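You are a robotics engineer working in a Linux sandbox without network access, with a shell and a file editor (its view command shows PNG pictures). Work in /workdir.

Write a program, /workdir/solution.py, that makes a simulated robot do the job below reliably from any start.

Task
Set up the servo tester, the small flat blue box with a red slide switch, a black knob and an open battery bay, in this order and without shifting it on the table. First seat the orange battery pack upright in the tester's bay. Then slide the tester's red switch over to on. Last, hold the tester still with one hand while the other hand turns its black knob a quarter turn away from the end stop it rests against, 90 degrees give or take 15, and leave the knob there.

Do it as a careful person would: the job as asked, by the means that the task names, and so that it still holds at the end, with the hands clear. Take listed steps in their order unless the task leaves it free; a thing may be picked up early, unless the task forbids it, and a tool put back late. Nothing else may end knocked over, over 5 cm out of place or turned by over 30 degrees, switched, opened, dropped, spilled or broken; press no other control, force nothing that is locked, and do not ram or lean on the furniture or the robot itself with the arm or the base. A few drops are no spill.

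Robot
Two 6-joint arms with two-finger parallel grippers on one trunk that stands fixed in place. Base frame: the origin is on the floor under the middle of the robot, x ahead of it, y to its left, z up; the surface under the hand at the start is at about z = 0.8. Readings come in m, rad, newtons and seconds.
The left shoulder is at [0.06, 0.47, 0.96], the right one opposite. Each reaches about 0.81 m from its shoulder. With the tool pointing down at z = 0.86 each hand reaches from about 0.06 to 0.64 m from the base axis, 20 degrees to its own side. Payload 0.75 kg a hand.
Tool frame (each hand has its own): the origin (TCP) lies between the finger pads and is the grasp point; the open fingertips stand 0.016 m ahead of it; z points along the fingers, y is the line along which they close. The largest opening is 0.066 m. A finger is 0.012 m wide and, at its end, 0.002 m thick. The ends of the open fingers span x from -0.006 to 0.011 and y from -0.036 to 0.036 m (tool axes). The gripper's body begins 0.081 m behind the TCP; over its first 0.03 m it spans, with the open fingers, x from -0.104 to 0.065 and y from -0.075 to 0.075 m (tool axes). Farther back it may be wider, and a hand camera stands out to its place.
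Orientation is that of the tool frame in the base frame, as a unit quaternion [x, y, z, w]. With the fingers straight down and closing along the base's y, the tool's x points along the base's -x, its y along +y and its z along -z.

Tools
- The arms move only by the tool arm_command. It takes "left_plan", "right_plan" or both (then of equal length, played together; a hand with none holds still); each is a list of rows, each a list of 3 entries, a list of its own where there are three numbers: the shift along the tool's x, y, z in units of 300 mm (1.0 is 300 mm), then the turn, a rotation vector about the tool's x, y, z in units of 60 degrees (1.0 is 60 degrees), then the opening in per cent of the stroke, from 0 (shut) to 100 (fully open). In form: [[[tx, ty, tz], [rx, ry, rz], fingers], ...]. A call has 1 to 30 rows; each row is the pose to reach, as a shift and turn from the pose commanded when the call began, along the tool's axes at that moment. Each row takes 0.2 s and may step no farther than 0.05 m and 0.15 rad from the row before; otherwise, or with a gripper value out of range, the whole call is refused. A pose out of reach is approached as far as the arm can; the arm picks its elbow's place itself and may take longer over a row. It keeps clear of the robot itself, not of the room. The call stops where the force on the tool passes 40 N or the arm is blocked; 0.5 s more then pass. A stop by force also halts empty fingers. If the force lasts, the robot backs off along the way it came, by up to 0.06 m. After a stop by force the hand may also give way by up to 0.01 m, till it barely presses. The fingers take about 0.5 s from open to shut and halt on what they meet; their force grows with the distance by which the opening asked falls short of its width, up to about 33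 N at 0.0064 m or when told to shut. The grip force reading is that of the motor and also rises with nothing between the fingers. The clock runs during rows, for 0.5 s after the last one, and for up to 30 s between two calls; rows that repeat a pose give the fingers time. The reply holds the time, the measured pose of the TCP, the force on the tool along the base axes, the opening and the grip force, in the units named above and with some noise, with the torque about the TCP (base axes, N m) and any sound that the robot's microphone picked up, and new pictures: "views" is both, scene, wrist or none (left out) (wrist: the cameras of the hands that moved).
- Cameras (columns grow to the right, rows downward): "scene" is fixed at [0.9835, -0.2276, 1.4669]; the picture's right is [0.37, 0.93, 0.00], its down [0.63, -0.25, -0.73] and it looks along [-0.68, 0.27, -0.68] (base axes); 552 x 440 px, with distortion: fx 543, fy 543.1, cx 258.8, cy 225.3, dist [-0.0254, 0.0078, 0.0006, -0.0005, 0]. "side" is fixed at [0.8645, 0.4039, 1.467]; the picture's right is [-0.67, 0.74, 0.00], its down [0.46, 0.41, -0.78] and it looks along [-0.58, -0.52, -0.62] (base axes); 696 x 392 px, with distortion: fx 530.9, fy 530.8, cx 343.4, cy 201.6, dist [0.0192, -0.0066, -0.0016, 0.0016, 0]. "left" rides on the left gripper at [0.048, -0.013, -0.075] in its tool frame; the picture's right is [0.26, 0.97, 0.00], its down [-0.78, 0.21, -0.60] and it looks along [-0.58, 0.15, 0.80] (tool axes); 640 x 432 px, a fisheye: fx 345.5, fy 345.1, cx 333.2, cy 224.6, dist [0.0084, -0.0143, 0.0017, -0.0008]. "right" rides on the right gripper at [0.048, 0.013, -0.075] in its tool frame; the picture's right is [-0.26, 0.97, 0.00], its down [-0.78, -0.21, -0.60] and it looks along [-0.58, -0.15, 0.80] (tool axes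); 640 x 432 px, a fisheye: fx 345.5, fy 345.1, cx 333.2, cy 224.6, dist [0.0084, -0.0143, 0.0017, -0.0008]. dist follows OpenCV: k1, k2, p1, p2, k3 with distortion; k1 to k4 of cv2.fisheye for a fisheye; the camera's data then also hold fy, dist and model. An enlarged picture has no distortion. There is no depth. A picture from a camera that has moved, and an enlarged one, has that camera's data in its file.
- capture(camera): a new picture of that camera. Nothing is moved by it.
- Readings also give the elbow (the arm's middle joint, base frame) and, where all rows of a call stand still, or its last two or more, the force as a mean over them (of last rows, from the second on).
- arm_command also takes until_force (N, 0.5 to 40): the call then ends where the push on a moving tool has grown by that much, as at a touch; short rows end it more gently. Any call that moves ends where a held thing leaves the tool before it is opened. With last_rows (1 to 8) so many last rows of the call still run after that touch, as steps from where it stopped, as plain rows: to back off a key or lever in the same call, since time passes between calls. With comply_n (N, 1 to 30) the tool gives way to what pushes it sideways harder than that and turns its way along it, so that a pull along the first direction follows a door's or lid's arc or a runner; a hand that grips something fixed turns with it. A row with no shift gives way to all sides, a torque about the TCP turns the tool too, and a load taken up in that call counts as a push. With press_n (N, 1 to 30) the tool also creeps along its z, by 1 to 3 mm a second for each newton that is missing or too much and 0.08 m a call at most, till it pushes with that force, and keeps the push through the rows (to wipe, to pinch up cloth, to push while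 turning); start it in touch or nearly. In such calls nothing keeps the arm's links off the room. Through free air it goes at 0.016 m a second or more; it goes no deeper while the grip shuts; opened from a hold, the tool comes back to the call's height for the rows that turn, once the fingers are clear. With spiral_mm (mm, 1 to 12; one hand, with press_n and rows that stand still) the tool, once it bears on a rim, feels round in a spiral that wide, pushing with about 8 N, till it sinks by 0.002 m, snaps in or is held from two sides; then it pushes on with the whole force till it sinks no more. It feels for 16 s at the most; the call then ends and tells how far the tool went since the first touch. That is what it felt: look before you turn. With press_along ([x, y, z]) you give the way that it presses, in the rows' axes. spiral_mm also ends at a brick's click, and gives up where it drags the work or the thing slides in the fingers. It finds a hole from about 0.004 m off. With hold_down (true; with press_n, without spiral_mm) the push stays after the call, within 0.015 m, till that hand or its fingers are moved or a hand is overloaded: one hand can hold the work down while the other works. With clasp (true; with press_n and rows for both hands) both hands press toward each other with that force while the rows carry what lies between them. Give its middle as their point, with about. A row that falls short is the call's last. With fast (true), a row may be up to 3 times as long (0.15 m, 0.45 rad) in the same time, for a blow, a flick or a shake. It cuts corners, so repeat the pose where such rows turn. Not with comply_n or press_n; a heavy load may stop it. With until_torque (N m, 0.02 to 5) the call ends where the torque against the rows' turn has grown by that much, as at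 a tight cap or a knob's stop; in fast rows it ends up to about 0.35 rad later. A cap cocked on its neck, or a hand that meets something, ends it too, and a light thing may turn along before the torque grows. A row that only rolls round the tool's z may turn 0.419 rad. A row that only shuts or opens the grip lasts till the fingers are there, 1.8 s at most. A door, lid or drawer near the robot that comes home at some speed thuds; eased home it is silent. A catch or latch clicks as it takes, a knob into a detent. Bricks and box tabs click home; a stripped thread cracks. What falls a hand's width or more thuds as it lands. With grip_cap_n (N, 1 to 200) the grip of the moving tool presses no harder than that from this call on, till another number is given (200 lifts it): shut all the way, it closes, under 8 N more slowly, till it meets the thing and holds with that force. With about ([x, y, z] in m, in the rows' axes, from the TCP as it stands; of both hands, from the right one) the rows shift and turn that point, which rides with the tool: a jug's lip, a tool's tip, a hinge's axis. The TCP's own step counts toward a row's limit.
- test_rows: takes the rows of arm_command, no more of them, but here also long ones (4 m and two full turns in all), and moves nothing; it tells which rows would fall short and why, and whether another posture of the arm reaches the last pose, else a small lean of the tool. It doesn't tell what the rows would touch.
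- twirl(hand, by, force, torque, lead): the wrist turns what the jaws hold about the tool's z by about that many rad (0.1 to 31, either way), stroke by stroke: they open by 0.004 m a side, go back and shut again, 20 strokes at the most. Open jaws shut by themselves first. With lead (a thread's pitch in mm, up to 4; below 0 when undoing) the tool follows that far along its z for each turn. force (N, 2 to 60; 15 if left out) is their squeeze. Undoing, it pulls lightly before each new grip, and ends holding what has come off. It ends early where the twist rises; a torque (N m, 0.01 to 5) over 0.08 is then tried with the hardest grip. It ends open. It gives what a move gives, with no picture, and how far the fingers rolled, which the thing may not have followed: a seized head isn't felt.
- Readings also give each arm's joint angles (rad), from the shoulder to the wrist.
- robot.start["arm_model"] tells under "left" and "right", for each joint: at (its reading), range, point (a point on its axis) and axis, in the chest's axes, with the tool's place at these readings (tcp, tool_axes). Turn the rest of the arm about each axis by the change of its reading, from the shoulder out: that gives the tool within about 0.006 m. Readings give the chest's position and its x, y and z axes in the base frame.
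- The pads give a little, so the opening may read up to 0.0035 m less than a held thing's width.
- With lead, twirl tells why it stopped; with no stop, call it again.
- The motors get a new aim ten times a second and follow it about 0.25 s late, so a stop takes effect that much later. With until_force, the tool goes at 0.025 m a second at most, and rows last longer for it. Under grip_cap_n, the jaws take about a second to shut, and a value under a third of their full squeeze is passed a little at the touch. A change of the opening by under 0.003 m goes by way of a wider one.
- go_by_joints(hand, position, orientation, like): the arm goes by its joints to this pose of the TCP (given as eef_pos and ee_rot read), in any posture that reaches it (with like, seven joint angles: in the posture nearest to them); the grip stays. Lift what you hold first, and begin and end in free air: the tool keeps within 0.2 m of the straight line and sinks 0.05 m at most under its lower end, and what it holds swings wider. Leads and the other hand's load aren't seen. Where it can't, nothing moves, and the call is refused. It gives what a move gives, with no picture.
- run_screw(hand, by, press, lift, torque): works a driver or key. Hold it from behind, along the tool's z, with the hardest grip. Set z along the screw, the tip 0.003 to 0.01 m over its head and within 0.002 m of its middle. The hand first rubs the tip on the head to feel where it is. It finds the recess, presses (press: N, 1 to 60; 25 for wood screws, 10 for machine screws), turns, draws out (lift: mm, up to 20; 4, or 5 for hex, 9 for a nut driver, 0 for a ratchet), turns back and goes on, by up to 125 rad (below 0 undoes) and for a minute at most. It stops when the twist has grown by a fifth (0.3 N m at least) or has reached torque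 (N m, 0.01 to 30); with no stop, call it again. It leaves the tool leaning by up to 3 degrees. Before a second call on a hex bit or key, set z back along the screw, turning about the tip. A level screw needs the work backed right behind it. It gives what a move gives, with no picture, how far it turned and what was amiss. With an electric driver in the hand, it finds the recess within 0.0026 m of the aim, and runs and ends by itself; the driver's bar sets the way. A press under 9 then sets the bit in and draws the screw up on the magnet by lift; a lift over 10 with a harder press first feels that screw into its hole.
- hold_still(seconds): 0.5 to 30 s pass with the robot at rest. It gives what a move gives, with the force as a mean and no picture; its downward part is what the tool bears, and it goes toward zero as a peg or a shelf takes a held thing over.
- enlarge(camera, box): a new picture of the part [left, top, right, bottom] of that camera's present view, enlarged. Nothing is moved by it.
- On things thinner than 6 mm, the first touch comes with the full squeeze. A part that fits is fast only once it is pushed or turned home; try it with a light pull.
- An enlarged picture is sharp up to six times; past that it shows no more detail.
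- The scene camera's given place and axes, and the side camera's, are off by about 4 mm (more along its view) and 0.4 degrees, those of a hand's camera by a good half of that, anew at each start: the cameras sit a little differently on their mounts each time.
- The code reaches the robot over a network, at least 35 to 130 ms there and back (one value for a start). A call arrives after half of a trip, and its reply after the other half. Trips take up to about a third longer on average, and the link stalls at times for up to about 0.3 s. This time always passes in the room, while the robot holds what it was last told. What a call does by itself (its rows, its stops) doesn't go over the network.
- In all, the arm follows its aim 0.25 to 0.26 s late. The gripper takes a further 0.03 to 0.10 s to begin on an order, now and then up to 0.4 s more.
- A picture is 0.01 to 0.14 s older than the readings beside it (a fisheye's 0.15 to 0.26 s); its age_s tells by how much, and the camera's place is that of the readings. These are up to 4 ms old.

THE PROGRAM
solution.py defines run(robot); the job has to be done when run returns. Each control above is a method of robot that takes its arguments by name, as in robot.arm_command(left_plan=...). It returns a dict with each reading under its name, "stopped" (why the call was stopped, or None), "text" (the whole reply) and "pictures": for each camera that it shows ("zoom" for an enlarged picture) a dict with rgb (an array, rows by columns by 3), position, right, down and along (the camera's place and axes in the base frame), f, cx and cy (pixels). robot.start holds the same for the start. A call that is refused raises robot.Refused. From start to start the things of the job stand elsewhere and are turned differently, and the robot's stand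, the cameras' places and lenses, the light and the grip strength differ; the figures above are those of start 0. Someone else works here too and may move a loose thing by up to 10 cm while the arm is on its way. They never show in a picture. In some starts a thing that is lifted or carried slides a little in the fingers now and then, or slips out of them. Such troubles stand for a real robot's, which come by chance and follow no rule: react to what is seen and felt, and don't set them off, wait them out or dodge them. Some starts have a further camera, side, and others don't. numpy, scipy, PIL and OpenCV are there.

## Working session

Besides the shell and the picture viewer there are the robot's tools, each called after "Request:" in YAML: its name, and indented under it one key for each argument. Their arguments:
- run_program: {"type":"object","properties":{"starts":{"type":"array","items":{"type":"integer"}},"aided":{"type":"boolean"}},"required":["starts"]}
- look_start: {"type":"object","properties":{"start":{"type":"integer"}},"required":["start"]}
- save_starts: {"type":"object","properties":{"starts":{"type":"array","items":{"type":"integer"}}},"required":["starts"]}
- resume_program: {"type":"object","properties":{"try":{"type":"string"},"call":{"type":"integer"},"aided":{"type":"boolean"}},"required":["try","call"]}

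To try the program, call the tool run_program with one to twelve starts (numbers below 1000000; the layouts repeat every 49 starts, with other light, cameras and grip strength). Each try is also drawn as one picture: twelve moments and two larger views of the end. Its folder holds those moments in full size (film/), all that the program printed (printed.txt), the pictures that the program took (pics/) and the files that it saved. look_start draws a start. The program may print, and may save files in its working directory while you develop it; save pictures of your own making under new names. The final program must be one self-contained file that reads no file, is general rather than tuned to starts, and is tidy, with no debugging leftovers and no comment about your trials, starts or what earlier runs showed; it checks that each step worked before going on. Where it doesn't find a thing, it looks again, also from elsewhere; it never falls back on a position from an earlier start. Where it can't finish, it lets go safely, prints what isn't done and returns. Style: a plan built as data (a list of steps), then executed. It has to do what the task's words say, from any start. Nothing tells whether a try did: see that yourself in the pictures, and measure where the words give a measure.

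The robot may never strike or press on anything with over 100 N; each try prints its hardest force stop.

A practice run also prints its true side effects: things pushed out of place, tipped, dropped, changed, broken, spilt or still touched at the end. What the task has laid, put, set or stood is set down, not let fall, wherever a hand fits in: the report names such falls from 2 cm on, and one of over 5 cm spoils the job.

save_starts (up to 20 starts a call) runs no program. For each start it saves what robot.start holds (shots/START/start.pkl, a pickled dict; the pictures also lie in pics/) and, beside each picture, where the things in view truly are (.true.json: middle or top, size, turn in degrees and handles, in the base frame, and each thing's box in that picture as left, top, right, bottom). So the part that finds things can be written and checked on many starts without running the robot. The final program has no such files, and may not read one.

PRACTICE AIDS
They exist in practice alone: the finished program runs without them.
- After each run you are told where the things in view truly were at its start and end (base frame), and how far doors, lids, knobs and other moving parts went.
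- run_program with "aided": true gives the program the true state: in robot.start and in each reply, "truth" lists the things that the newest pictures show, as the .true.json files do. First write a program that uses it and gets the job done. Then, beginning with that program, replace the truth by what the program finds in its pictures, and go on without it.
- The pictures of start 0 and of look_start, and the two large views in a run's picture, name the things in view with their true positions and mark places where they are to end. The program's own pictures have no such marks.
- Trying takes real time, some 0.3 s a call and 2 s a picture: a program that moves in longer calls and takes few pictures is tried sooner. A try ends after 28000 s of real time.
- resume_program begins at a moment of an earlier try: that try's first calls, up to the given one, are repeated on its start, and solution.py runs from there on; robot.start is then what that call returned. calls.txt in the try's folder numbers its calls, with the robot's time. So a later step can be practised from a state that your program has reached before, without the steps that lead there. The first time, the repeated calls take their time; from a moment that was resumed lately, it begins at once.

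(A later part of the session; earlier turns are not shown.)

Request:
run_program:
  starts: [0,2,1]
  aided: true

```text
start 0: the program ran to its end; ended at 223 s after 113 calls; force stops 0; side effects: none; picture: runs/010_start0/film.png
truly, at the start (base frame, m): battery pack middle [0.489, 0.146, 0.836], turned -95.0 degrees; servo tester bay top [0.548, -0.033, 0.822], turned 14.0 degrees; servo tester switch middle [0.551, -0.079, 0.825], slid to 0.0 (shut 0.0, open 0.012); servo tester middle [0.59, -0.045, 0.822], turned 14.0 degrees; servo tester knob middle [0.627, -0.054, 0.826], turned to -70.0 degrees (shut -70.0, open 70.0); extension lead plug middle [0.586, -0.028, 0.825], turned 14.0 degrees
truly, at the end (base frame, m): battery pack middle [0.55, -0.037, 0.858], turned -164.0 degrees; servo tester bay top [0.549, -0.036, 0.822], turned 16.0 degrees; servo tester switch middle [0.566, -0.079, 0.825], slid to 0.012 (shut 0.0, open 0.012); servo tester middle [0.592, -0.046, 0.822], turned 16.0 degrees; servo tester knob middle [0.63, -0.054, 0.826], turned to 21.6 degrees (shut -70.0, open 70.0)
truly, parts that move: servo tester switch slides from 0 (shut) to 12 (open) mm: 0 at the start, 0 to 12 on the way, 12 at the end; servo tester knob turns from -70 (shut) to 70 (open) degrees: -70 at the start, -70 to 21.6 on the way, 21.6 at the end; servo tester bay contact slides from 0 (shut) to 2 (open) mm: -0 at the start, -0 to 2.1 on the way, 2 at the end; throttle knob turns from -60 (shut) to 60 (open) degrees: -60 at the start, -60 to -60 on the way, -60 at the end; thrust stand arming switch slides from 0 (shut) to 12 (open) mm: 0 at the start, 0 to 0 on the way, 0 at the end
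], [0, 2]]
   182.1 r n17 way -+-++- miss [  0   8 -12  -1  10   2] mm [-0.4  0.4 -1.6] terms [[0, 2], [26, 18], [3, 6], [-4, 3], [7, 2], [2, 2]]
inspect [[151, 205], [141, 203]] [0.4 -0.3 -0.0 | 0.0 -0.0 0.4]
sight right ['0.51', '0.51'] [-0.2  0.3  0.2  0.   0.1  0.1] surprise 1 sd [0.2 0.3 0.2] pack [0.0 0.0 0.0 | 0.0 0.0 0.0]
controls 11.6 [94.3 94.2]
turned 65.73449142958387 holder [1.2 -0.6 0.9 | 0.4 -0.3 -0.2]
   TRUTH ry pack ([0.549, -0.036, 0.858], -165.0, 0);  switch 0.012;  tester ([0.591, -0.045, 0.822], 15.0, 0); er knob -4.8
   185.0 r n 5 way 0+++-- miss [ 0  2  4  0 -5 -5] mm [ 0.  -0.3 -2.5] terms [[0, 2], [26, 18], [5, 5], [-4, 3], [4, 1], [-1, 2]]
   187.2 r n 5 way 0+-+-- miss [ 0 -5 -2  2  0 -1] mm [0.8 0.9 4.7] terms [[0, 2], [25, 18], [4, 5], [-3, 3], [4, 1], [-1, 2]]
   189.2 r n 4 way 0++-0+ miss [ 1 -4 13  1 -8 -3] mm [-0.5 -0.6 -1.5] terms [[0, 2], [25, 18], [7, 4], [-3, 3], [4, 1], [-2, 3]]
knob gripped 0.0231 [1.1 0.5 0.4 | 0.1 0.1 0.0]
   194.2 r n 8 way +-+--+ miss [-2 -1  2  9 -1 -2] mm [ 0.3 -0.7  0.3] terms [[0, 2], [25, 18], [7, 4], [-3, 3], [4, 1], [-2, 3]]
   199.6 r n15 way -+-++- miss [-1 -2  6  4 -1 -3] mm [-0.4 -0.5 -0.7] terms [[0, 2], [24, 18], [11, 5], [1, 3], [3, 1], [-5, 3]]
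inspect [[148, 206], [147, 210]] [0.9 -0.9 -0.0 | -0.0 0.0 1.1]
sight right ['0.50', '0.50'] [ 0.2  0.1 -0.   0.  -0.   0. ] surprise 0 sd [0.2 0.2 0.2] pack [-0.0 -0.0 -0.0 | -0.0 -0.0 0.0]
controls 11.7 [68.9 69.7]
turned 90.71051936546337 holder [1.1 -0.9 0.7 | 0.5 -0.3 -0.2]
   TRUTH ry pack ([0.55, -0.037, 0.858], -164.0, 0);  switch 0.012;  tester ([0.592, -0.046, 0.822], 16.0, 0); er knob 21.6
   205.7 r n17 way --+++- miss [ 0 -1 -3  2 -6 -7] mm [1.9 0.2 2.1] terms [[0, 2], [23, 18], [9, 5], [2, 3], [-2, 1], [-11, 3]]
   210.9 r n20 way +-+-++ miss [-1  0 -4 -3  0  9] mm [ 1.1 -0.5  1.3] terms [[-1, 2], [23, 18], [6, 5], [0, 3], [-2, 1], [-4, 2]]
   216.8 l n18 way +-+-++ miss [  0  -6  -2 -14  -4  16] mm [ 2.1 -0.3  5.4] terms [[0, 2], [23, 18], [4, 7], [-3, 2], [-2, 3], [6, 1]]
   223.0 l n24 way +-+++- miss [ 0 -1  2  4  0 -8] mm [-0.2  0.8 -0.3] terms [[0, 2], [23, 18], [6, 7], [0, 2], [-2, 3], [-1, 1]]
inspect [[242, 328], [233, 329]] [0.0 0.0 -0.0 | -0.0 -0.0 -0.0]
seated? [[45, 48], [43, 48]] [0.4 -1.0 -0.3 | 0.3 -0.1 -0.1]
controls 11.9 [68.3 68.8]
   TRUTH ry pack ([0.55, -0.037, 0.858], -164.0, 0);  switch 0.012;  tester ([0.592, -0.046, 0.822], 16.0, 0); er knob 21.6
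All steps are done.
calls 113 pictures 40 clock 223.0

start 2: the program ran to its end; ended at 190 s after 102 calls; force stops 0; side effects: none; picture: runs/010_start2/film.png
truly, at the start (base frame, m): battery pack middle [0.394, 0.136, 0.836], turned 98.0 degrees; servo tester bay top [0.488, -0.179, 0.822], turned 95.0 degrees; servo tester switch middle [0.534, -0.183, 0.825], slid to 0.0 (shut 0.0, open 0.012); servo tester middle [0.506, -0.139, 0.822], turned 95.0 degrees; servo tester knob middle [0.521, -0.104, 0.826], turned to -70.0 degrees (shut -70.0, open 70.0); extension lead plug middle [0.488, -0.141, 0.825], turned 95.0 degrees; servo extension lead middle [0.643, -0.095, 0.823]; banana plug middle [0.694, -0.121, 0.803], turned 107.0 degrees
truly, at the end (base frame, m): battery pack middle [0.486, -0.178, 0.858], turned 94.0 degrees; servo tester bay top [0.487, -0.179, 0.822], turned 95.0 degrees; servo tester switch middle [0.533, -0.171, 0.825], slid to 0.012 (shut 0.0, open 0.012); servo tester middle [0.506, -0.139, 0.822], turned 95.0 degrees; servo tester knob middle [0.52, -0.103, 0.826], turned to 19.0 degrees (shut -70.0, open 70.0); extension lead plug middle [0.488, -0.141, 0.825], turned 95.0 degrees
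truly, parts that move: servo tester switch slides from 0 (shut) to 12 (open) mm: 0 at the start, 0 to 12 on the way, 12 at the end; servo tester knob turns from -70 (shut) to 70 (open) degrees: -70 at the start, -70 to 19.1 on the way, 19 at the end; servo tester bay contact slides from 0 (shut) to 2 (open) mm: -0 at the start, -0 to 2.1 on the way, 2 at the end; port aileron turns from -18 (shut) to 18 (open) degrees: 0 at the start, 0 to 0 on the way, 0 at the end; propeller spinner turns from 0 (shut) to 360 (open) degrees: 0 at the start, 0 to 0 on the way, 0 at the end; throttle knob turns from -60 (shut) to 60 (open) degrees: -60 at the start, -60 to -60 on the way, -60 at the end; thrust stand arming switch slides from 0 (shut) to 12 (open) mm: 0 at the start, 0 to 0 on the way, 0 at the end; second folding propeller half turns from 0 (shut) to 85 (open) degrees: -0 at the start, -0 to -0 on the way, -0 at the end
, 3], [-1, 3]]
   148.1 r n20 way -+-++- miss [ 1 -4 10  1 -6  1] mm [-0.9  0.3 -0.7] terms [[0, 3], [29, 21], [-3, 8], [0, 3], [7, 3], [0, 3]]
inspect [[109, 145], [144, 226]] [0.1 0.5 0.0 | 0.0 0.0 -0.2]
sight right ['0.80', '0.80'] [ 0.3  0.   0.1 -0.   0.1  0.1] surprise 1 sd [0.2 0.2 0.2] pack [-0.0 0.0 0.0 | -0.0 -0.0 -0.0]
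controls 12.0 [114.9 113.5 113.1]
turned 46.58935534726036 holder [2.0 -1.3 1.0 | 0.0 -0.3 1.0]
   TRUTH ry pack ([0.486, -0.178, 0.858], 94.0, 0);  switch 0.012;  tester ([0.506, -0.139, 0.822], 95.0, 0); er knob -24.2
   151.1 r n 5 way 0++--0 miss [ 0 -5 15 -1 -6  0] mm [-1.2 -1.4 -1.7] terms [[0, 3], [28, 21], [3, 7], [-1, 3], [4, 3], [0, 3]]
   152.9 r n 3 way 0+-++0 miss [ 0  1 -7 -1  8  0] mm [ 0.1 -0.1  1.5] terms [[0, 3], [28, 21], [1, 7], [-2, 3], [6, 2], [0, 3]]
   155.1 r n 5 way 0+++-- miss [ 1  4 -6  1  2 -1] mm [ 0.1  0.9 -0.3] terms [[0, 3], [29, 21], [-1, 7], [-1, 3], [7, 2], [-1, 3]]
knob gripped 0.0222 [-0.9 0.5 0.0 | -0.1 -0.0 -0.1]
   160.9 r n14 way ++--++ miss [-1  0 -1  2  1 -2] mm [ 0.2 -0.1  0.2] terms [[0, 3], [29, 21], [-1, 7], [-1, 3], [7, 2], [-1, 3]]
   167.1 r n20 way -+-++- miss [ 2 -2  2  0 -4  3] mm [-0.1  1.2  1.1] terms [[1, 3], [28, 21], [0, 7], [-1, 3], [4, 2], [2, 3]]
inspect [[113, 149], [148, 234]] [0.1 -0.1 -0.0 | 0.0 0.0 0.1]
sight right ['0.80', '0.80'] [ 0.  -0.1 -0.   0.   0.1  0. ] surprise 0 sd [0.2 0.2 0.1] pack [0.0 0.0 0.0 | 0.0 -0.0 -0.0]
controls 11.9 [71.1 71.2 71.4]
turned 88.85185155821456 holder [2.1 -1.2 0.9 | 0.0 -0.3 1.0]
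   TRUTH ry pack ([0.486, -0.178, 0.858], 94.0, 0);  switch 0.012;  tester ([0.506, -0.139, 0.822], 95.0, 0); er knob 19.0
   173.3 r n16 way --+0+- miss [ 1 -2  6 -1 -6 -2] mm [-0.5  0.3 -0.6] terms [[1, 3], [27, 21], [4, 7], [-1, 3], [-1, 2], [0, 3]]
   177.2 r n12 way --+--+ miss [ 3 -3  2 -1  3  6] mm [-1.4  0.1  0.1] terms [[2, 3], [25, 21], [5, 7], [-2, 3], [2, 2], [5, 3]]
   182.7 l n17 way --+++- miss [ 0 -4 -4  3 -3 -8] mm [ 0.2 -1.9  3.8] terms [[0, 2], [23, 18], [5, 8], [-10, 3], [-2, 3], [6, 3]]
   189.3 l n23 way +-+-++ miss [-2  0 -1 12  5 -4] mm [0.1 1.7 0.4] terms [[-1, 2], [23, 18], [4, 8], [0, 4], [2, 3], [2, 4]]
inspect [[230, 326], [149, 240]] [-0.0 -0.0 -0.0 | -0.0 0.0 0.0]
seated? [[37, 48], [32, 48]] [0.6 0.8 -0.2 | -0.3 0.3 -0.8]
controls 12.0 [70.8 70.3]
   TRUTH ry pack ([0.486, -0.178, 0.858], 94.0, 0);  switch 0.012;  tester ([0.506, -0.139, 0.822], 95.0, 0); er knob 19.0
All steps are done.
calls 102 pictures 37 clock 189.3

start 1: the program ran to its end; ended at 301 s after 167 calls; force stops 1, the hardest at 40 N; side effects: none; picture: runs/010_start1/film.png
truly, at the start (base frame, m): battery pack middle [0.42, 0.229, 0.836], turned 168.0 degrees; servo tester bay top [0.489, -0.044, 0.822], turned 119.0 degrees; servo tester switch middle [0.533, -0.029, 0.825], slid to 0.0 (shut 0.0, open 0.012); servo tester middle [0.49, 0.0, 0.822], turned 119.0 degrees; servo tester knob middle [0.489, 0.038, 0.826], turned to -70.0 degrees (shut -70.0, open 70.0); extension lead plug middle [0.474, -0.009, 0.825], turned 119.0 degrees
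truly, at the end (base frame, m): battery pack middle [0.491, -0.043, 0.858], turned 118.0 degrees; servo tester bay top [0.491, -0.045, 0.822], turned 118.0 degrees; servo tester switch middle [0.535, -0.03, 0.825], slid to 0.0 (shut 0.0, open 0.012); servo tester middle [0.492, -0.001, 0.822], turned 118.0 degrees; servo tester knob middle [0.492, 0.037, 0.826], turned to -70.0 degrees (shut -70.0, open 70.0); extension lead plug middle [0.477, -0.009, 0.825], turned 118.0 degrees
truly, parts that move: servo tester switch slides from 0 (shut) to 12 (open) mm: 0 at the start, 0 to 0.5 on the way, 0 at the end; servo tester knob turns from -70 (shut) to 70 (open) degrees: -70 at the start, -70 to -70 on the way, -70 at the end; servo tester bay contact slides from 0 (shut) to 2 (open) mm: -0 at the start, -0 to 2.1 on the way, 2 at the end; throttle knob turns from -60 (shut) to 60 (open) degrees: -60 at the start, -60 to -60 on the way, -60 at the end; thrust stand arming switch slides from 0 (shut) to 12 (open) mm: 0 at the start, 0 to 0 on the way, 0 at the end
77.6 l n12 way -+-++- miss [  0   8 -14   9   4  -2] mm [ 1.2 -0.9 -0.6] terms [[-1, 2], [-1, 16], [-3, 8], [3, 3], [1, 4], [-1, 3]]
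sight left ['0.49', '0.49'] [ 0.   0.3 -0.5 -0.   0.  -0.1] surprise 1 sd [0.5 0.6 0.3] pack [0.0 0.0 0.0 | 0.0 0.0 0.0]
   TEXT ['stops so far: 1, the hardest at 40 N']
   280.0 l n 5 way 0++--+ miss [-1  8 -6  0 -2  1] mm [ 0.5 -0.7 -2.9] terms [[-1, 2], [1, 16], [-6, 8], [3, 3], [0, 4], [0, 3]]
   TEXT ['stops so far: 1, the hardest at 40 N']
   281.9 l n 4 way +++--+ miss [-1  4  0 -4 -2  5] mm [-0.5 -0.5 -2.1] terms [[-1, 2], [2, 16], [-6, 8], [1, 3], [-1, 3], [2, 3]]
   TEXT ['stops so far: 1, the hardest at 40 N']
   283.7 l n 3 way +-0++- miss [-1  1  1  1  2  1] mm [-0.9 -0.1 -1.1] terms [[-1, 2], [3, 16], [-6, 8], [1, 3], [0, 3], [2, 3]]
   TEXT ['stops so far: 1, the hardest at 40 N']
   press left lead [-0. 60. 35. 28.  9. -0.] e [ -0. -78. -37. -29.  -5.  -8.] [-8.0, 6.0, 24.5]
on cap [-36.7 -24.7 47.5 | -147.5 -7.8 71.1] [-38.3 -26.1 50.4 | -147.8 -7.0 72.0]
   TEXT ['stops so far: 1, the hardest at 40 N']
   slide 4.0 [ 1.5  1.6 -0. ] [ -3. -70. -53. -21.  -0. -17.] [18.7, -14.2, 22.8]
   TEXT ['stops so far: 1, the hardest at 40 N']
   slide 6.5 [ 4.3  2.9 -0.1] [ -5. -71. -50. -22.   1. -15.] [18.6, -14.2, 22.7]
   TEXT ['stops so far: 1, the hardest at 40 N']
   slide 9.0 [ 9.6  4.2 -7. ] [ -5. -67. -42. -15.   2. -12.] [11.3, -8.4, 22.3]
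   TEXT ['stops so far: 1, the hardest at 40 N']
   slide 11.5 [ 12.7   4.3 -12.2] [ -5. -59. -42. -16.  -1. -14.] [15.1, -11.3, 18.2]
   TEXT ['stops so far: 1, the hardest at 40 N']
   TEXT ['stops so far: 1, the hardest at 40 N']
   295.2 l n18 way +-+-++ miss [-1 -9 11 -9  0  7] mm [-2.6  0.   1.8] terms [[-1, 2], [-1, 16], [1, 8], [-6, 3], [0, 3], [8, 3]]
sight left ['0.71', '0.71'] [ 0.1  0.1 -0.2  0.1  0.1 -0. ] surprise 0 sd [0.5 0.5 0.4] pack [0.0 0.0 0.0 | 0.0 0.0 0.0]
controls None [160.3]
   TEXT ['stops so far: 1, the hardest at 40 N']
   301.1 l n20 way +-+++- miss [  8 -18   7  -4  -5   2] mm [-1.2  2.1  3. ] terms [[1, 2], [-8, 16], [6, 8], [-10, 3], [-4, 3], [10, 3]]
inspect [[285, 365], [301, 328]] [-0.1 -0.1 0.0 | 0.0 -0.0 -0.1]
seated? [[27, 48], [44, 48]] [1.4 -1.0 0.1 | 0.4 0.2 0.1]
controls 0.0 [159.7 160.3]
   TRUTH ry pack ([0.491, -0.043, 0.858], 118.0, 0);  switch 0.0;  tester ([0.492, -0.001, 0.822], 118.0, 0); er knob -70.0
Not done: slide the switch to on; turn the knob a quarter turn while holding the tester.
calls 167 pictures 55 clock 301.1
```

```bash
cd /workdir; grep -v "stops so far" runs/010_start1/printed.txt | cut -c1-190 | head -150
```

```text
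== find the tester and the battery pack
     4.0 l n10 way +-+0-+ miss [ 6  2 -4  0 -2  7] mm [2.1 1.  0.8] terms [[1, 1], [28, 21], [3, 8], [0, 2], [-1, 3], [6, 2]]
     8.3 r n12 way --+0-- miss [ 0 -3  4 -2  0  0] mm [-1.1 -0.7 -0.7] terms [[0, 2], [26, 19], [9, 6], [0, 2], [1, 3], [0, 3]]
tester in scene 0.73 [487.0 2.4 800.0 | 0.0 -0.0 119.2]
tester in side 0.87 [493.2 0.2 800.0 | 0.0 0.0 119.1]
inspect [[286, 366], [311, 342]] [0.0 0.0 0.0 | 0.0 -0.0 0.0]
seated? [[0, 48], [0, 48]] [0.0 0.0 0.0 | 0.0 0.0 0.0]
controls 0.0 [159.9 160. ]
pack in scene 0.60 [419.5 230.0 836.0 | 0.0 0.0 -8.6]
   TRUTH ry pack ([0.42, 0.229, 0.836], 168.0, 0);  switch 0.0;  tester ([0.49, 0.0, 0.822], 119.0, 0); er knob -70.0
== seat the battery pack in the bay
carry cost 1.6 l tilt36 bank -0 bend1.97 lift0.39 > l tilt36 bank -0 bend0.80 lift1.01 width 0.022000000000000002 seat
    15.6 l n20 way -++--+ miss [ -3  -6  11   9  -1 -12] mm [-2.6  1.4 -1.1] terms [[0, 1], [26, 22], [11, 7], [8, 3], [-2, 3], [-4, 2]]
sight left ['0.67', '0.67'] [-0.3 -0.1  5.2 -2.9  1.5  3.4] surprise 5 sd [0.5 0.6 0.5] pack [0.0 -0.0 -0.0 | 0.0 -0.0 0.0]
    21.9 l n25 way --+++- miss [  2  -8  -6 -11   2   2] mm [ 0.7 -1.   4.3] terms [[1, 1], [21, 20], [6, 7], [-1, 4], [0, 3], [-3, 2]]
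sight left ['0.46', '0.45'] [ 1.   0.4  0.6  0.3 -0.1  0.1] surprise 1 sd [0.8 0.7 1. ] pack [-0.9 -0.3 -0.0 | -0.0 0.0 -1.7]
    25.2 l n 9 way ++-+-- miss [-4  1  1 -5  4  9] mm [-1.6 -0.2 -1. ] terms [[0, 1], [22, 20], [7, 7], [-5, 4], [2, 3], [4, 2]]
sight left ['0.43', '0.43'] [-0.5  0.  -0.5  0.1  0.1 -0.2] surprise 3 sd [0.7 0.6 0.7] pack [1.4 0.5 0.0 | 0.0 0.0 -1.0]
    28.0 l n 7 way ++-+-- miss [-5  1 -3 -7  2  7] mm [-0.9 -2.1 -0. ] terms [[-1, 2], [22, 20], [6, 7], [-10, 4], [4, 3], [9, 3]]
    29.7 l n 3 way +-++-- miss [ -1  -4   1  12  -3 -11] mm [ 0.6 -0.9  2.1] terms [[-1, 2], [21, 19], [6, 7], [-5, 4], [3, 3], [4, 3]]
    31.5 l n 3 way 0+0-++ miss [ 0  0  1  0 -3  1] mm [-0.4 -0.5 -0.2] terms [[-1, 2], [21, 19], [6, 7], [-5, 4], [2, 4], [4, 2]]
sight left ['0.71', '0.71'] [ 0.5  0.6  0.6 -0.  -0.   0.2] surprise 3 sd [0.7 0.7 0.2] pack [0.1 0.4 -0.0 | 0.0 0.0 -0.7]
gripped 0.0211 0.022000000000000002 [-0.6 -0.2 -0.4 | -0.5 0.1 -0.4]
    40.4 l n28 way -+---+ miss [ -1   3   5  14  -1 -12] mm [ 0.2  1.7 -4.7] terms [[-2, 2], [22, 19], [9, 7], [6, 4], [1, 4], [-6, 3]]
track [[43, 57], [31, 59], [48, 59]] tester [[47, 69], [213, 285], [238, 258]] [-1.6 0.5 0.0 | 0.0 0.3 0.7] sd [0.2 0.1 0.2 0.3 0.3 0.6] view [ 0.   0.7 -0.1 -0.1 -0.1 -0. ]
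    42.8 l n 5 way ++--++ miss [  1   8 -10  -4   9   7] mm [-0.2 -0.5 -2. ] terms [[-2, 2], [24, 18], [5, 7], [4, 4], [6, 3], [-2, 3]]
    45.0 l n 4 way 0-++-- miss [ 0  2 -7  1  3 -2] mm [ 0.7 -0.6  1.3] terms [[-2, 2], [25, 19], [2, 8], [4, 4], [7, 3], [-3, 2]]
    46.8 l n 3 way 0-+--+ miss [ 1 -7 10 -1 -2  3] mm [-0.9  1.3  0.4] terms [[-2, 2], [24, 18], [5, 7], [4, 4], [6, 3], [-2, 2]]
    48.5 l n 3 way 0+-++- miss [ 2  8 -4  1  1  1] mm [ 1.4  0.8 -3.7] terms [[-2, 2], [25, 17], [4, 7], [4, 4], [6, 3], [-2, 2]]
    50.5 l n 4 way --+-00 miss [ 1  4 -5 -1  5  1] mm [ 0.5  0.3 -1.1] terms [[-1, 2], [26, 18], [3, 7], [4, 4], [6, 3], [-2, 2]]
track [[38, 57], [32, 59], [44, 59]] tester [[45, 67], [202, 272], [278, 305]] [-0.2 0.3 -0.1 | -0.0 0.1 -0.1] sd [0.1 0.1 0.2 0.3 0.3 0.6] view [ 0.1  0.4 -0.1 -0.  -0.1  0.1]
off [-0.3 0.8 -1.2 | -0.1 0.3 -0.1] [ -0.5   0.7 -37.2]
    53.6 l n 8 way -++--+ miss [  3  11 -14  -4   6   1] mm [ 2.  -0.3 -2.4] terms [[-1, 2], [26, 18], [3, 7], [4, 4], [6, 3], [-2, 2]]
lowered [0.5 1.6 2.7 | 0.1 0.1 -0.2] [ 2.  -0.3 -2.4]
    56.0 l n 6 way -0+--+ miss [ 0 -2  2  5 -3 -6] mm [0.7 0.3 1. ] terms [[-1, 2], [26, 18], [3, 7], [4, 4], [6, 3], [-2, 2]]
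lowered [-0.6 0.8 -0.7 | -0.2 -0.1 -0.2] [0.7 0.3 1. ]
   press left lead [-0. 25. 15.  3. 14. -0.] e [ -1. -15.  -1.  -1. -14.   1.] [-5.5, 5.3, 9.0]
pressed [-1.4 0.5 -0.2 | 0.0 0.1 0.2]
    64.9 l n17 way +-+-++ miss [ 0 -5  1  2 -3  1] mm [ 0.3 -0.1  3. ] terms [[-1, 2], [23, 18], [4, 7], [5, 4], [4, 3], [-1, 2]]
    69.1 l n14 way +-+++- miss [ 3  3 -1 -3 -4  0] mm [ 1.2 -0.1 -0.4] terms [[-1, 2], [25, 18], [3, 7], [3, 4], [0, 3], [-1, 2]]
inspect [[287, 363], [301, 330]] [0.0 -0.0 -0.0 | 0.0 -0.0 0.0]
seated? [[27, 48], [45, 48]] [1.4 -1.0 0.1 | 0.4 0.2 -0.1]
controls 0.0 [160.1 160.3]
   TRUTH ry pack ([0.49, -0.042, 0.858], 119.0, 0);  switch 0.0;  tester ([0.49, 0.0, 0.822], 119.0, 0); er knob -70.0; contact 0.002
== slide the switch to on
slide cost 1.0 l tilt48 bank  0 bend0.75 lift1.16
    75.4 l n20 way -++--+ miss [ -1  -2  -1   9   4 -12] mm [-0.8  0.3  0.8] terms [[-1, 2], [23, 18], [2, 7], [10, 4], [4, 3], [-11, 2]]
sight left ['0.52', '0.52'] [-0.6 -0.4 -0.2  0.   0.  -0.1] surprise 1 sd [0.5 0.6 0.4] pack [-0.0 0.0 0.0 | -0.0 -0.0 -0.0]
    79.1 l n12 way -+-++- miss [ 2  5 -3 -2  5  9] mm [ 0.3  0.9 -2.3] terms [[0, 2], [26, 18], [1, 7], [9, 4], [8, 3], [-3, 3]]
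sight left ['0.44', '0.44'] [-0.2 -0.1 -0.  -0.  -0.   0. ] surprise 0 sd [0.3 0.4 0.3] pack [-0.0 0.0 0.0 | -0.0 -0.0 -0.0]
    81.4 l n 5 way -++--+ miss [ 0  2 -2 -3  0 -1] mm [ 0.4 -0.3 -0.2] terms [[0, 2], [26, 18], [0, 7], [7, 4], [8, 3], [-4, 3]]
    83.6 l n 5 way 0++--+ miss [ 1 -5 10 -6 -7  7] mm [0.  0.9 0.2] terms [[0, 2], [25, 18], [3, 7], [5, 3], [5, 3], [-1, 2]]
   press left lead [-0. 30. 18. 13.  9. -0.] e [  0. -22.  -3. -20.  -9.  11.] [10.1, -7.8, 13.7]
on cap [-37.7 -25.5 49.0 | -157.4 21.1 70.4] [-39.7 -25.7 50.8 | -157.5 21.4 70.1]
   slide 4.0 [ 2.9  1.4 -0.1] [ -2. -17. -14. -15.  -1.   2.] [15.1, -12.2, 13.1]
   slide 6.5 [ 7.4  1.  -4.3] [ -0. -14.  -8. -11.  -1.   0.] [3.2, -0.8, 12.0]
   slide 9.0 [ 13.    0.6 -12.3] [ 2. -7. -1. -6. -0.  1.] [10.5, -7.0, 9.8]
    93.9 l n18 way +-+-++ miss [ 1 -3  0 -7 -1  7] mm [ 0.6 -0.4  2.6] terms [[0, 2], [24, 17], [3, 7], [-1, 3], [4, 3], [5, 2]]
sight left ['0.58', '0.58'] [-0.2  0.1 -0.2 -0.  -0.   0. ] surprise 0 sd [0.4 0.4 0.4] pack [-0.0 0.0 0.0 | -0.0 -0.0 -0.0]
controls None [160.4]
   100.0 l n20 way +-+++- miss [ 2  2 -2  4  1 -3] mm [0.8 1.1 0. ] terms [[1, 2], [24, 18], [2, 7], [2, 3], [5, 3], [2, 2]]
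inspect [[287, 363], [301, 330]] [-0.0 -0.0 -0.0 | 0.0 -0.0 -0.0]
seated? [[27, 48], [45, 48]] [1.4 -1.0 0.1 | 0.4 0.3 0.0]
controls 0.0 [160.1 160.4]
   TRUTH ry pack ([0.49, -0.042, 0.858], 119.0, 0);  switch 0.0;  tester ([0.49, 0.0, 0.822], 119.0, 0); er knob -70.0
== slide the switch to on
slide cost 1.0 l tilt48 bank  0 bend0.75 lift1.16
   106.4 l n20 way -++--+ miss [ 0 -6 12  0 -8 -2] mm [-0.7  1.6 -0.4] terms [[1, 2], [21, 18], [9, 7], [2, 3], [-1, 2], [0, 2]]
sight left ['0.53', '0.53'] [-0.2 -0.1  0.  -0.   0.   0. ] surprise 0 sd [0.5 0.5 0.5] pack [0.0 0.0 -0.0 | 0.0 -0.0 -0.0]
   110.0 l n11 way -+-++- miss [-2  5  1  2 -4  0] mm [-0.8 -0.6 -3.4] terms [[0, 2], [23, 18], [10, 7], [4, 3], [-4, 3], [0, 2]]
sight left ['0.45', '0.45'] [ 0.6 -0.   0.3  0.  -0.  -0.1] surprise 1 sd [0.3 0.4 0.3] pack [0.0 0.0 -0.0 | 0.0 -0.0 -0.0]
   112.3 l n 5 way +++--+ miss [-1  1  7 -4  0  5] mm [-1.7  0.3 -3. ] terms [[0, 2], [24, 18], [13, 7], [2, 3], [-4, 3], [3, 2]]
   114.1 l n 3 way 0--+0- miss [ 0 -9 -5  6  2 -6] mm [ 1.1 -0.7  7.1] terms [[0, 2], [21, 17], [11, 6], [4, 3], [-4, 3], [0, 2]]
   116.2 l n 4 way 0++--+ miss [  0   8 -17   3  14  -6] mm [-0.2 -1.7  0.7] terms [[0, 2], [23, 17], [7, 7], [5, 3], [2, 3], [-2, 2]]
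   118.4 l n 5 way 0++--+ miss [ 0  3 -1 -3 -2  1] mm [-0.1 -0.5 -1.5] terms [[0, 2], [23, 17], [7, 7], [4, 3], [1, 3], [-1, 2]]
   press left lead [ 0. 45. 26. 19. 13.  0.] e [  0. -36. -18. -19. -12.  -1.] [-2.7, 3.1, 19.2]
on cap [-40.0 -25.1 49.0 | -157.3 20.9 70.1] [-39.7 -25.7 50.8 | -157.5 21.3 70.1]
   slide 4.0 [2.6 1.7 0.1] [ -2. -30. -30. -16.  -4.  -9.] [12.4, -10.7, 20.4]
   slide 6.5 [ 4.5  2.4 -0.1] [ -4. -28. -33. -13.  -4. -12.] [17.6, -13.1, 20.4]
   slide 9.0 [10.7  1.7 -6.1] [ -1. -27. -22.  -8.  -2. -13.] [7.9, -5.5, 18.1]
   slide 11.5 [ 14.6   1.3 -12.4] [ -0. -19. -20.  -6.  -4. -12.] [14.3, -9.8, 15.2]
   129.9 l n18 way +-+-++ miss [ 0 -1  3 -4 -1  7] mm [-0.5  0.2 -0.3] terms [[0, 2], [23, 17], [9, 7], [0, 3], [1, 3], [4, 2]]
sight left ['0.59', '0.59'] [-0.6 -0.1 -0.4 -0.   0.1 -0. ] surprise 2 sd [0.4 0.4 0.4] pack [0.0 0.0 -0.0 | 0.0 -0.0 -0.0]
controls None [159.7]
   136.0 l n21 way +-+++- miss [ -2   0  -6   2   2 -13] mm [ 0.9 -0.6  1.9] terms [[-1, 2], [23, 17], [5, 7], [2, 3], [3, 3], [-6, 2]]
inspect [[287, 363], [302, 330]] [-0.1 -0.0 -0.0 | 0.0 -0.0 -0.0]
seated? [[26, 48], [44, 48]] [1.5 -1.0 0.0 | 0.3 0.0 0.2]
controls 0.0 [159.4 160.7]
   TRUTH ry pack ([0.49, -0.042, 0.858], 119.0, 0);  switch 0.0;  tester ([0.49, 0.0, 0.822], 119.0, 0); er knob -70.0
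== slide the switch to on
slide cost 1.0 l tilt48 bank  0 bend0.75 lift1.16
   142.4 l n20 way -++--+ miss [ 2  3 -7 11  4 -5] mm [ 1.5  0.9 -0.3] terms [[0, 2], [25, 17], [0, 7], [12, 3], [6, 3], [-11, 2]]
sight left ['0.52', '0.52'] [ 0.4  0.2  0.2  0.  -0.1  0.1] surprise 2 sd [0.5 0.5 0.5] pack [-0.0 0.0 0.0 | 0.0 -0.0 -0.0]
   146.1 l n12 way -+-++- miss [  0 -10  10  -8  -1  14] mm [-1.4  0.   3.1] terms [[0, 2], [20, 17], [7, 7], [4, 3], [5, 3], [1, 2]]
sight left ['0.41', '0.41'] [-0.3  0.6 -0.9 -0.1  0.   0. ] surprise 3 sd [0.3 0.4 0.3] pack [-0.0 0.0 0.0 | 0.0 -0.0 -0.0]
   148.4 l n 5 way 0+---+ miss [ 0  6 -4  1  0 -4] mm [ 0.3  0.  -2.6] terms [[0, 2], [22, 17], [6, 7], [5, 3], [5, 3], [-1, 2]]
   150.4 l n 4 way 0++--+ miss [ 0  2  1  1 -1 -3] mm [ 0.1  0.5 -1.7] terms [[0, 2], [22, 17], [6, 7], [5, 3], [4, 3], [-2, 2]]
   press left lead [-0. 60. 35. 26. 18. -0.] e [  0. -54. -22. -29. -12.  -0.] [20.3, -16.2, 24.1]
on cap [-38.3 -24.9 48.0 | -157.3 20.5 69.7] [-39.7 -25.7 50.8 | -157.5 21.3 70.1]
   slide 4.0 [ 3.1  1.2 -0.1] [ -2. -51. -29. -24. -10.  -5.] [20.6, -15.5, 25.7]
   !! left stopped in row 2 (left hand): the force on the tool passed its limit at 40 N (the readings are from after the stop); the commanded pose is now the measured one []
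   slide 6.5 [ 8.   1.5 -4.3] [0. 0. 0. 0. 0. 0.] [-11.9, 10.1, 0.0]
   slide 9.0 [ 12.6   2.3 -12.2] [ -3. -41. -19.  -5.  -8. -12.] [9.2, -5.2, 12.8]
   161.6 l n18 way +-+-++ miss [ -1 -26  -9 -10  -2   8] mm [ 2.8 -2.9 19.9] terms [[0, 2], [16, 16], [0, 7], [-3, 3], [3, 3], [5, 2]]
sight left ['0.52', '0.52'] [-0.4 -0.   0.1 -0.   0.3 -0.1] surprise 3 sd [0.6 0.6 0.5] pack [-0.0 0.0 0.0 | 0.0 -0.0 -0.0]
controls None []
   167.5 l n19 way +-+++- miss [  1 -24  17  -7 -24  -7] mm [-1.3 -0.6  2.3] terms [[0, 2], [9, 16], [10, 7], [-9, 3], [-10, 3], [-2, 2]]
inspect [[282, 360], [302, 328]] [-1.2 -0.8 0.0 | 0.0 -0.0 -0.7]
seated? [[29, 48], [45, 48]] [1.4 -1.0 0.1 | 0.5 0.2 0.2]
controls 0.0 [159.8 160. ]
   TRUTH ry pack ([0.49, -0.043, 0.858], 118.0, 0);  switch 0.0;  tester ([0.491, -0.001, 0.822], 118.0, 0); er knob -70.0
== slide the switch to on
slide cost 1.1 l tilt54 bank-16 bend0.83 lift1.14
   173.8 l n20 way -++--+ miss [ -2 -14  -5   0   4  10] mm [-0.1 -2.1 10.2] terms [[-1, 2], [2, 16], [7, 7], [-9, 3], [-6, 3], [7, 2]]
sight left ['0.64', '0.64'] [ 0.3 -0.   0.2 -0.1 -0.1  0. ] surprise 1 sd [0.6 0.7 0.6] pack [0.0 0.0 0.0 | 0.0 0.0 0.0]
   177.6 l n12 way -+-++- miss [ 0  1 -8  6  5  1] mm [ 0.5 -0.7  2.2] terms [[-1, 2], [2, 16], [1, 7], [-4, 3], [-2, 3], [7, 2]]
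sight left ['0.51', '0.51'] [ 0.3 -0.3  0.4  0.1  0.  -0.1] surprise 0 sd [0.5 0.6 0.4] pack [0.0 0.0 0.0 | 0.0 0.0 0.0]
   179.9 l n 5 way 0++--+ miss [  0   7 -17  16   5 -18] mm [ 1.9 -0.9  0.8] terms [[-1, 2], [4, 16], [-5, 8], [4, 4], [1, 3], [-1, 3]]
   181.7 l n 3 way 0-+--+ miss [ 0  4 -7 -1  1  0] mm [ 0.7 -0.9  0.1] terms [[-1, 2], [5, 16], [-7, 8], [3, 4], [1, 3], [-1, 3]]
   183.8 l n 5 way 0++--+ miss [ 0 -2  2  7  0 -9] mm [0.1 0.8 0.3] terms [[-1, 2], [5, 16], [-7, 8], [6, 4], [1, 3], [-5, 3]]
   press left lead [-0. 60. 35. 28.  9. -0.] e [ -0. -73. -39. -26.  -3. -11.] [-11.0, 8.2, 23.9]
on cap [-36.5 -25.5 47.8 | -147.5 -7.8 70.9] [-38.3 -26.1 50.4 | -147.7 -6.8 71.9]
   slide 4.0 [ 1.   0.6 -0. ] [ -3. -62. -61. -16.   3. -23.] [18.5, -14.0, 23.1]
   slide 6.5 [ 6.2  1.2 -3.3] [ -2. -65. -48. -16.   4. -21.] [7.4, -5.4, 23.0]
   slide 9.0 [ 12.1  -0.2 -12.1] [  2. -56. -40. -13.   2. -10.] [11.3, -6.8, 17.9]
   194.6 l n18 way +-+-++ miss [  0  -3   9 -16  -1  19] mm [-1.4 -0.1  0.3] terms [[-1, 2], [3, 16], [-2, 8], [-7, 4], [1, 3], [8, 3]]
sight left ['0.72', '0.72'] [-0.2 -0.1 -0.1  0.  -0.1  0.1] surprise 0 sd [0.4 0.5 0.4] pack [0.0 0.0 0.0 | 0.0 0.0 0.0]
controls None [160.1]
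   200.5 l n20 way +-+++- miss [  4 -14  12  -2 -12  -2] mm [-1.1  1.3  0.6] terms [[0, 2], [-3, 16], [7, 8], [-8, 4], [-9, 3], [6, 3]]
inspect [[287, 365], [303, 328]] [-0.1 -0.1 0.0 | 0.0 -0.0 -0.1]
seated? [[28, 48], [45, 48]] [1.3 -1.0 0.1 | 0.5 0.2 -0.0]
controls 0.0 [160.  159.9]
   TRUTH ry pack ([0.491, -0.043, 0.858], 118.0, 0);  switch -0.0;  tester ([0.491, -0.001, 0.822], 118.0, 0); er knob -70.0
== slide the switch to on
slide cost 1.1 l tilt54 bank-16 bend0.83 lift1.15
   206.8 l n20 way -++--+ miss [-2  4 -9  6  8 -6] mm [-0.5 -1.7  0.5] terms [[0, 2], [-1, 16], [1, 8], [-3, 4], [-3, 3], [1, 3]]
sight left ['0.69', '0.69'] [ 0.2 -0.1  0.   0.1 -0.  -0. ] surprise 0 sd [0.5 0.5 0.5] pack [-0.0 0.0 0.0 | -0.0 -0.0 -0.0]
   210.6 l n12 way -+-++- miss [ 0  1 -1 10 -1 -6] mm [ 0.1  0.6 -1.1] terms [[0, 2], [-1, 16], [0, 8], [6, 4], [-3, 3], [-4, 3]]
sight left ['0.52', '0.52'] [-0.2 -0.2 -0.3 -0.  -0.  -0. ] surprise 0 sd [0.4 0.5 0.3] pack [-0.0 0.0 0.0 | -0.0 -0.0 -0.0]
   213.0 l n 5 way 0++--+ miss [ -1   7 -13   2   5   0] mm [ 0.4 -1.7 -0.2] terms [[0, 2], [1, 16], [-5, 8], [7, 4], [-1, 3], [-4, 3]]
   215.2 l n 5 way 0++--+ miss [-1  9 -9 -6  0 -1] mm [ 0.3 -1.5 -2.2] terms [[0, 2], [4, 16], [-8, 8], [5, 4], [0, 3], [-4, 3]]
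   216.9 l n 3 way 0-++0+ miss [-1  6 -5  2  6  2] mm [-0.9 -0.6 -2.2] terms [[0, 2], [5, 16], [-10, 8], [5, 4], [0, 3], [-4, 3]]
   218.9 l n 3 way 0-+--- miss [-1 -2  5 -5  0  9] mm [-1.1 -0.3  0.2] terms [[0, 2], [5, 16], [-8, 8], [4, 3], [-1, 3], [0, 3]]
   press left lead [-0. 60. 35. 28.  7. -0.] e [  0. -77. -29. -46.  -9.  13.] [15.8, -11.5, 23.2]
on cap [-36.2 -23.0 47.3 | -147.1 -7.1 71.6] [-38.3 -26.1 50.4 | -147.7 -6.9 71.9]
   slide 4.0 [  6.2   7.  -12.1] [ -8. -64. -23. -35.  -6.  11.] [11.9, -10.1, 18.6]
   slide 6.5 [  7.5   6.5 -12.2] [ -9. -59. -32. -29.  -4.   0.] [7.1, -6.1, 18.4]
   slide 9.0 [ 10.2   5.8 -12. ] [ -8. -59. -35. -17.  -3. -11.] [15.2, -11.7, 17.8]
   slide 11.5 [ 13.1   5.4 -12. ] [ -7. -59. -35. -16.  -1. -11.] [14.6, -12.7, 18.4]
   230.4 l n18 way +-+-++ miss [ -3  -9  14 -17   1  17] mm [-3.9 -1.   1.7] terms [[-1, 2], [1, 16], [0, 8], [-9, 3], [0, 3], [12, 3]]
```

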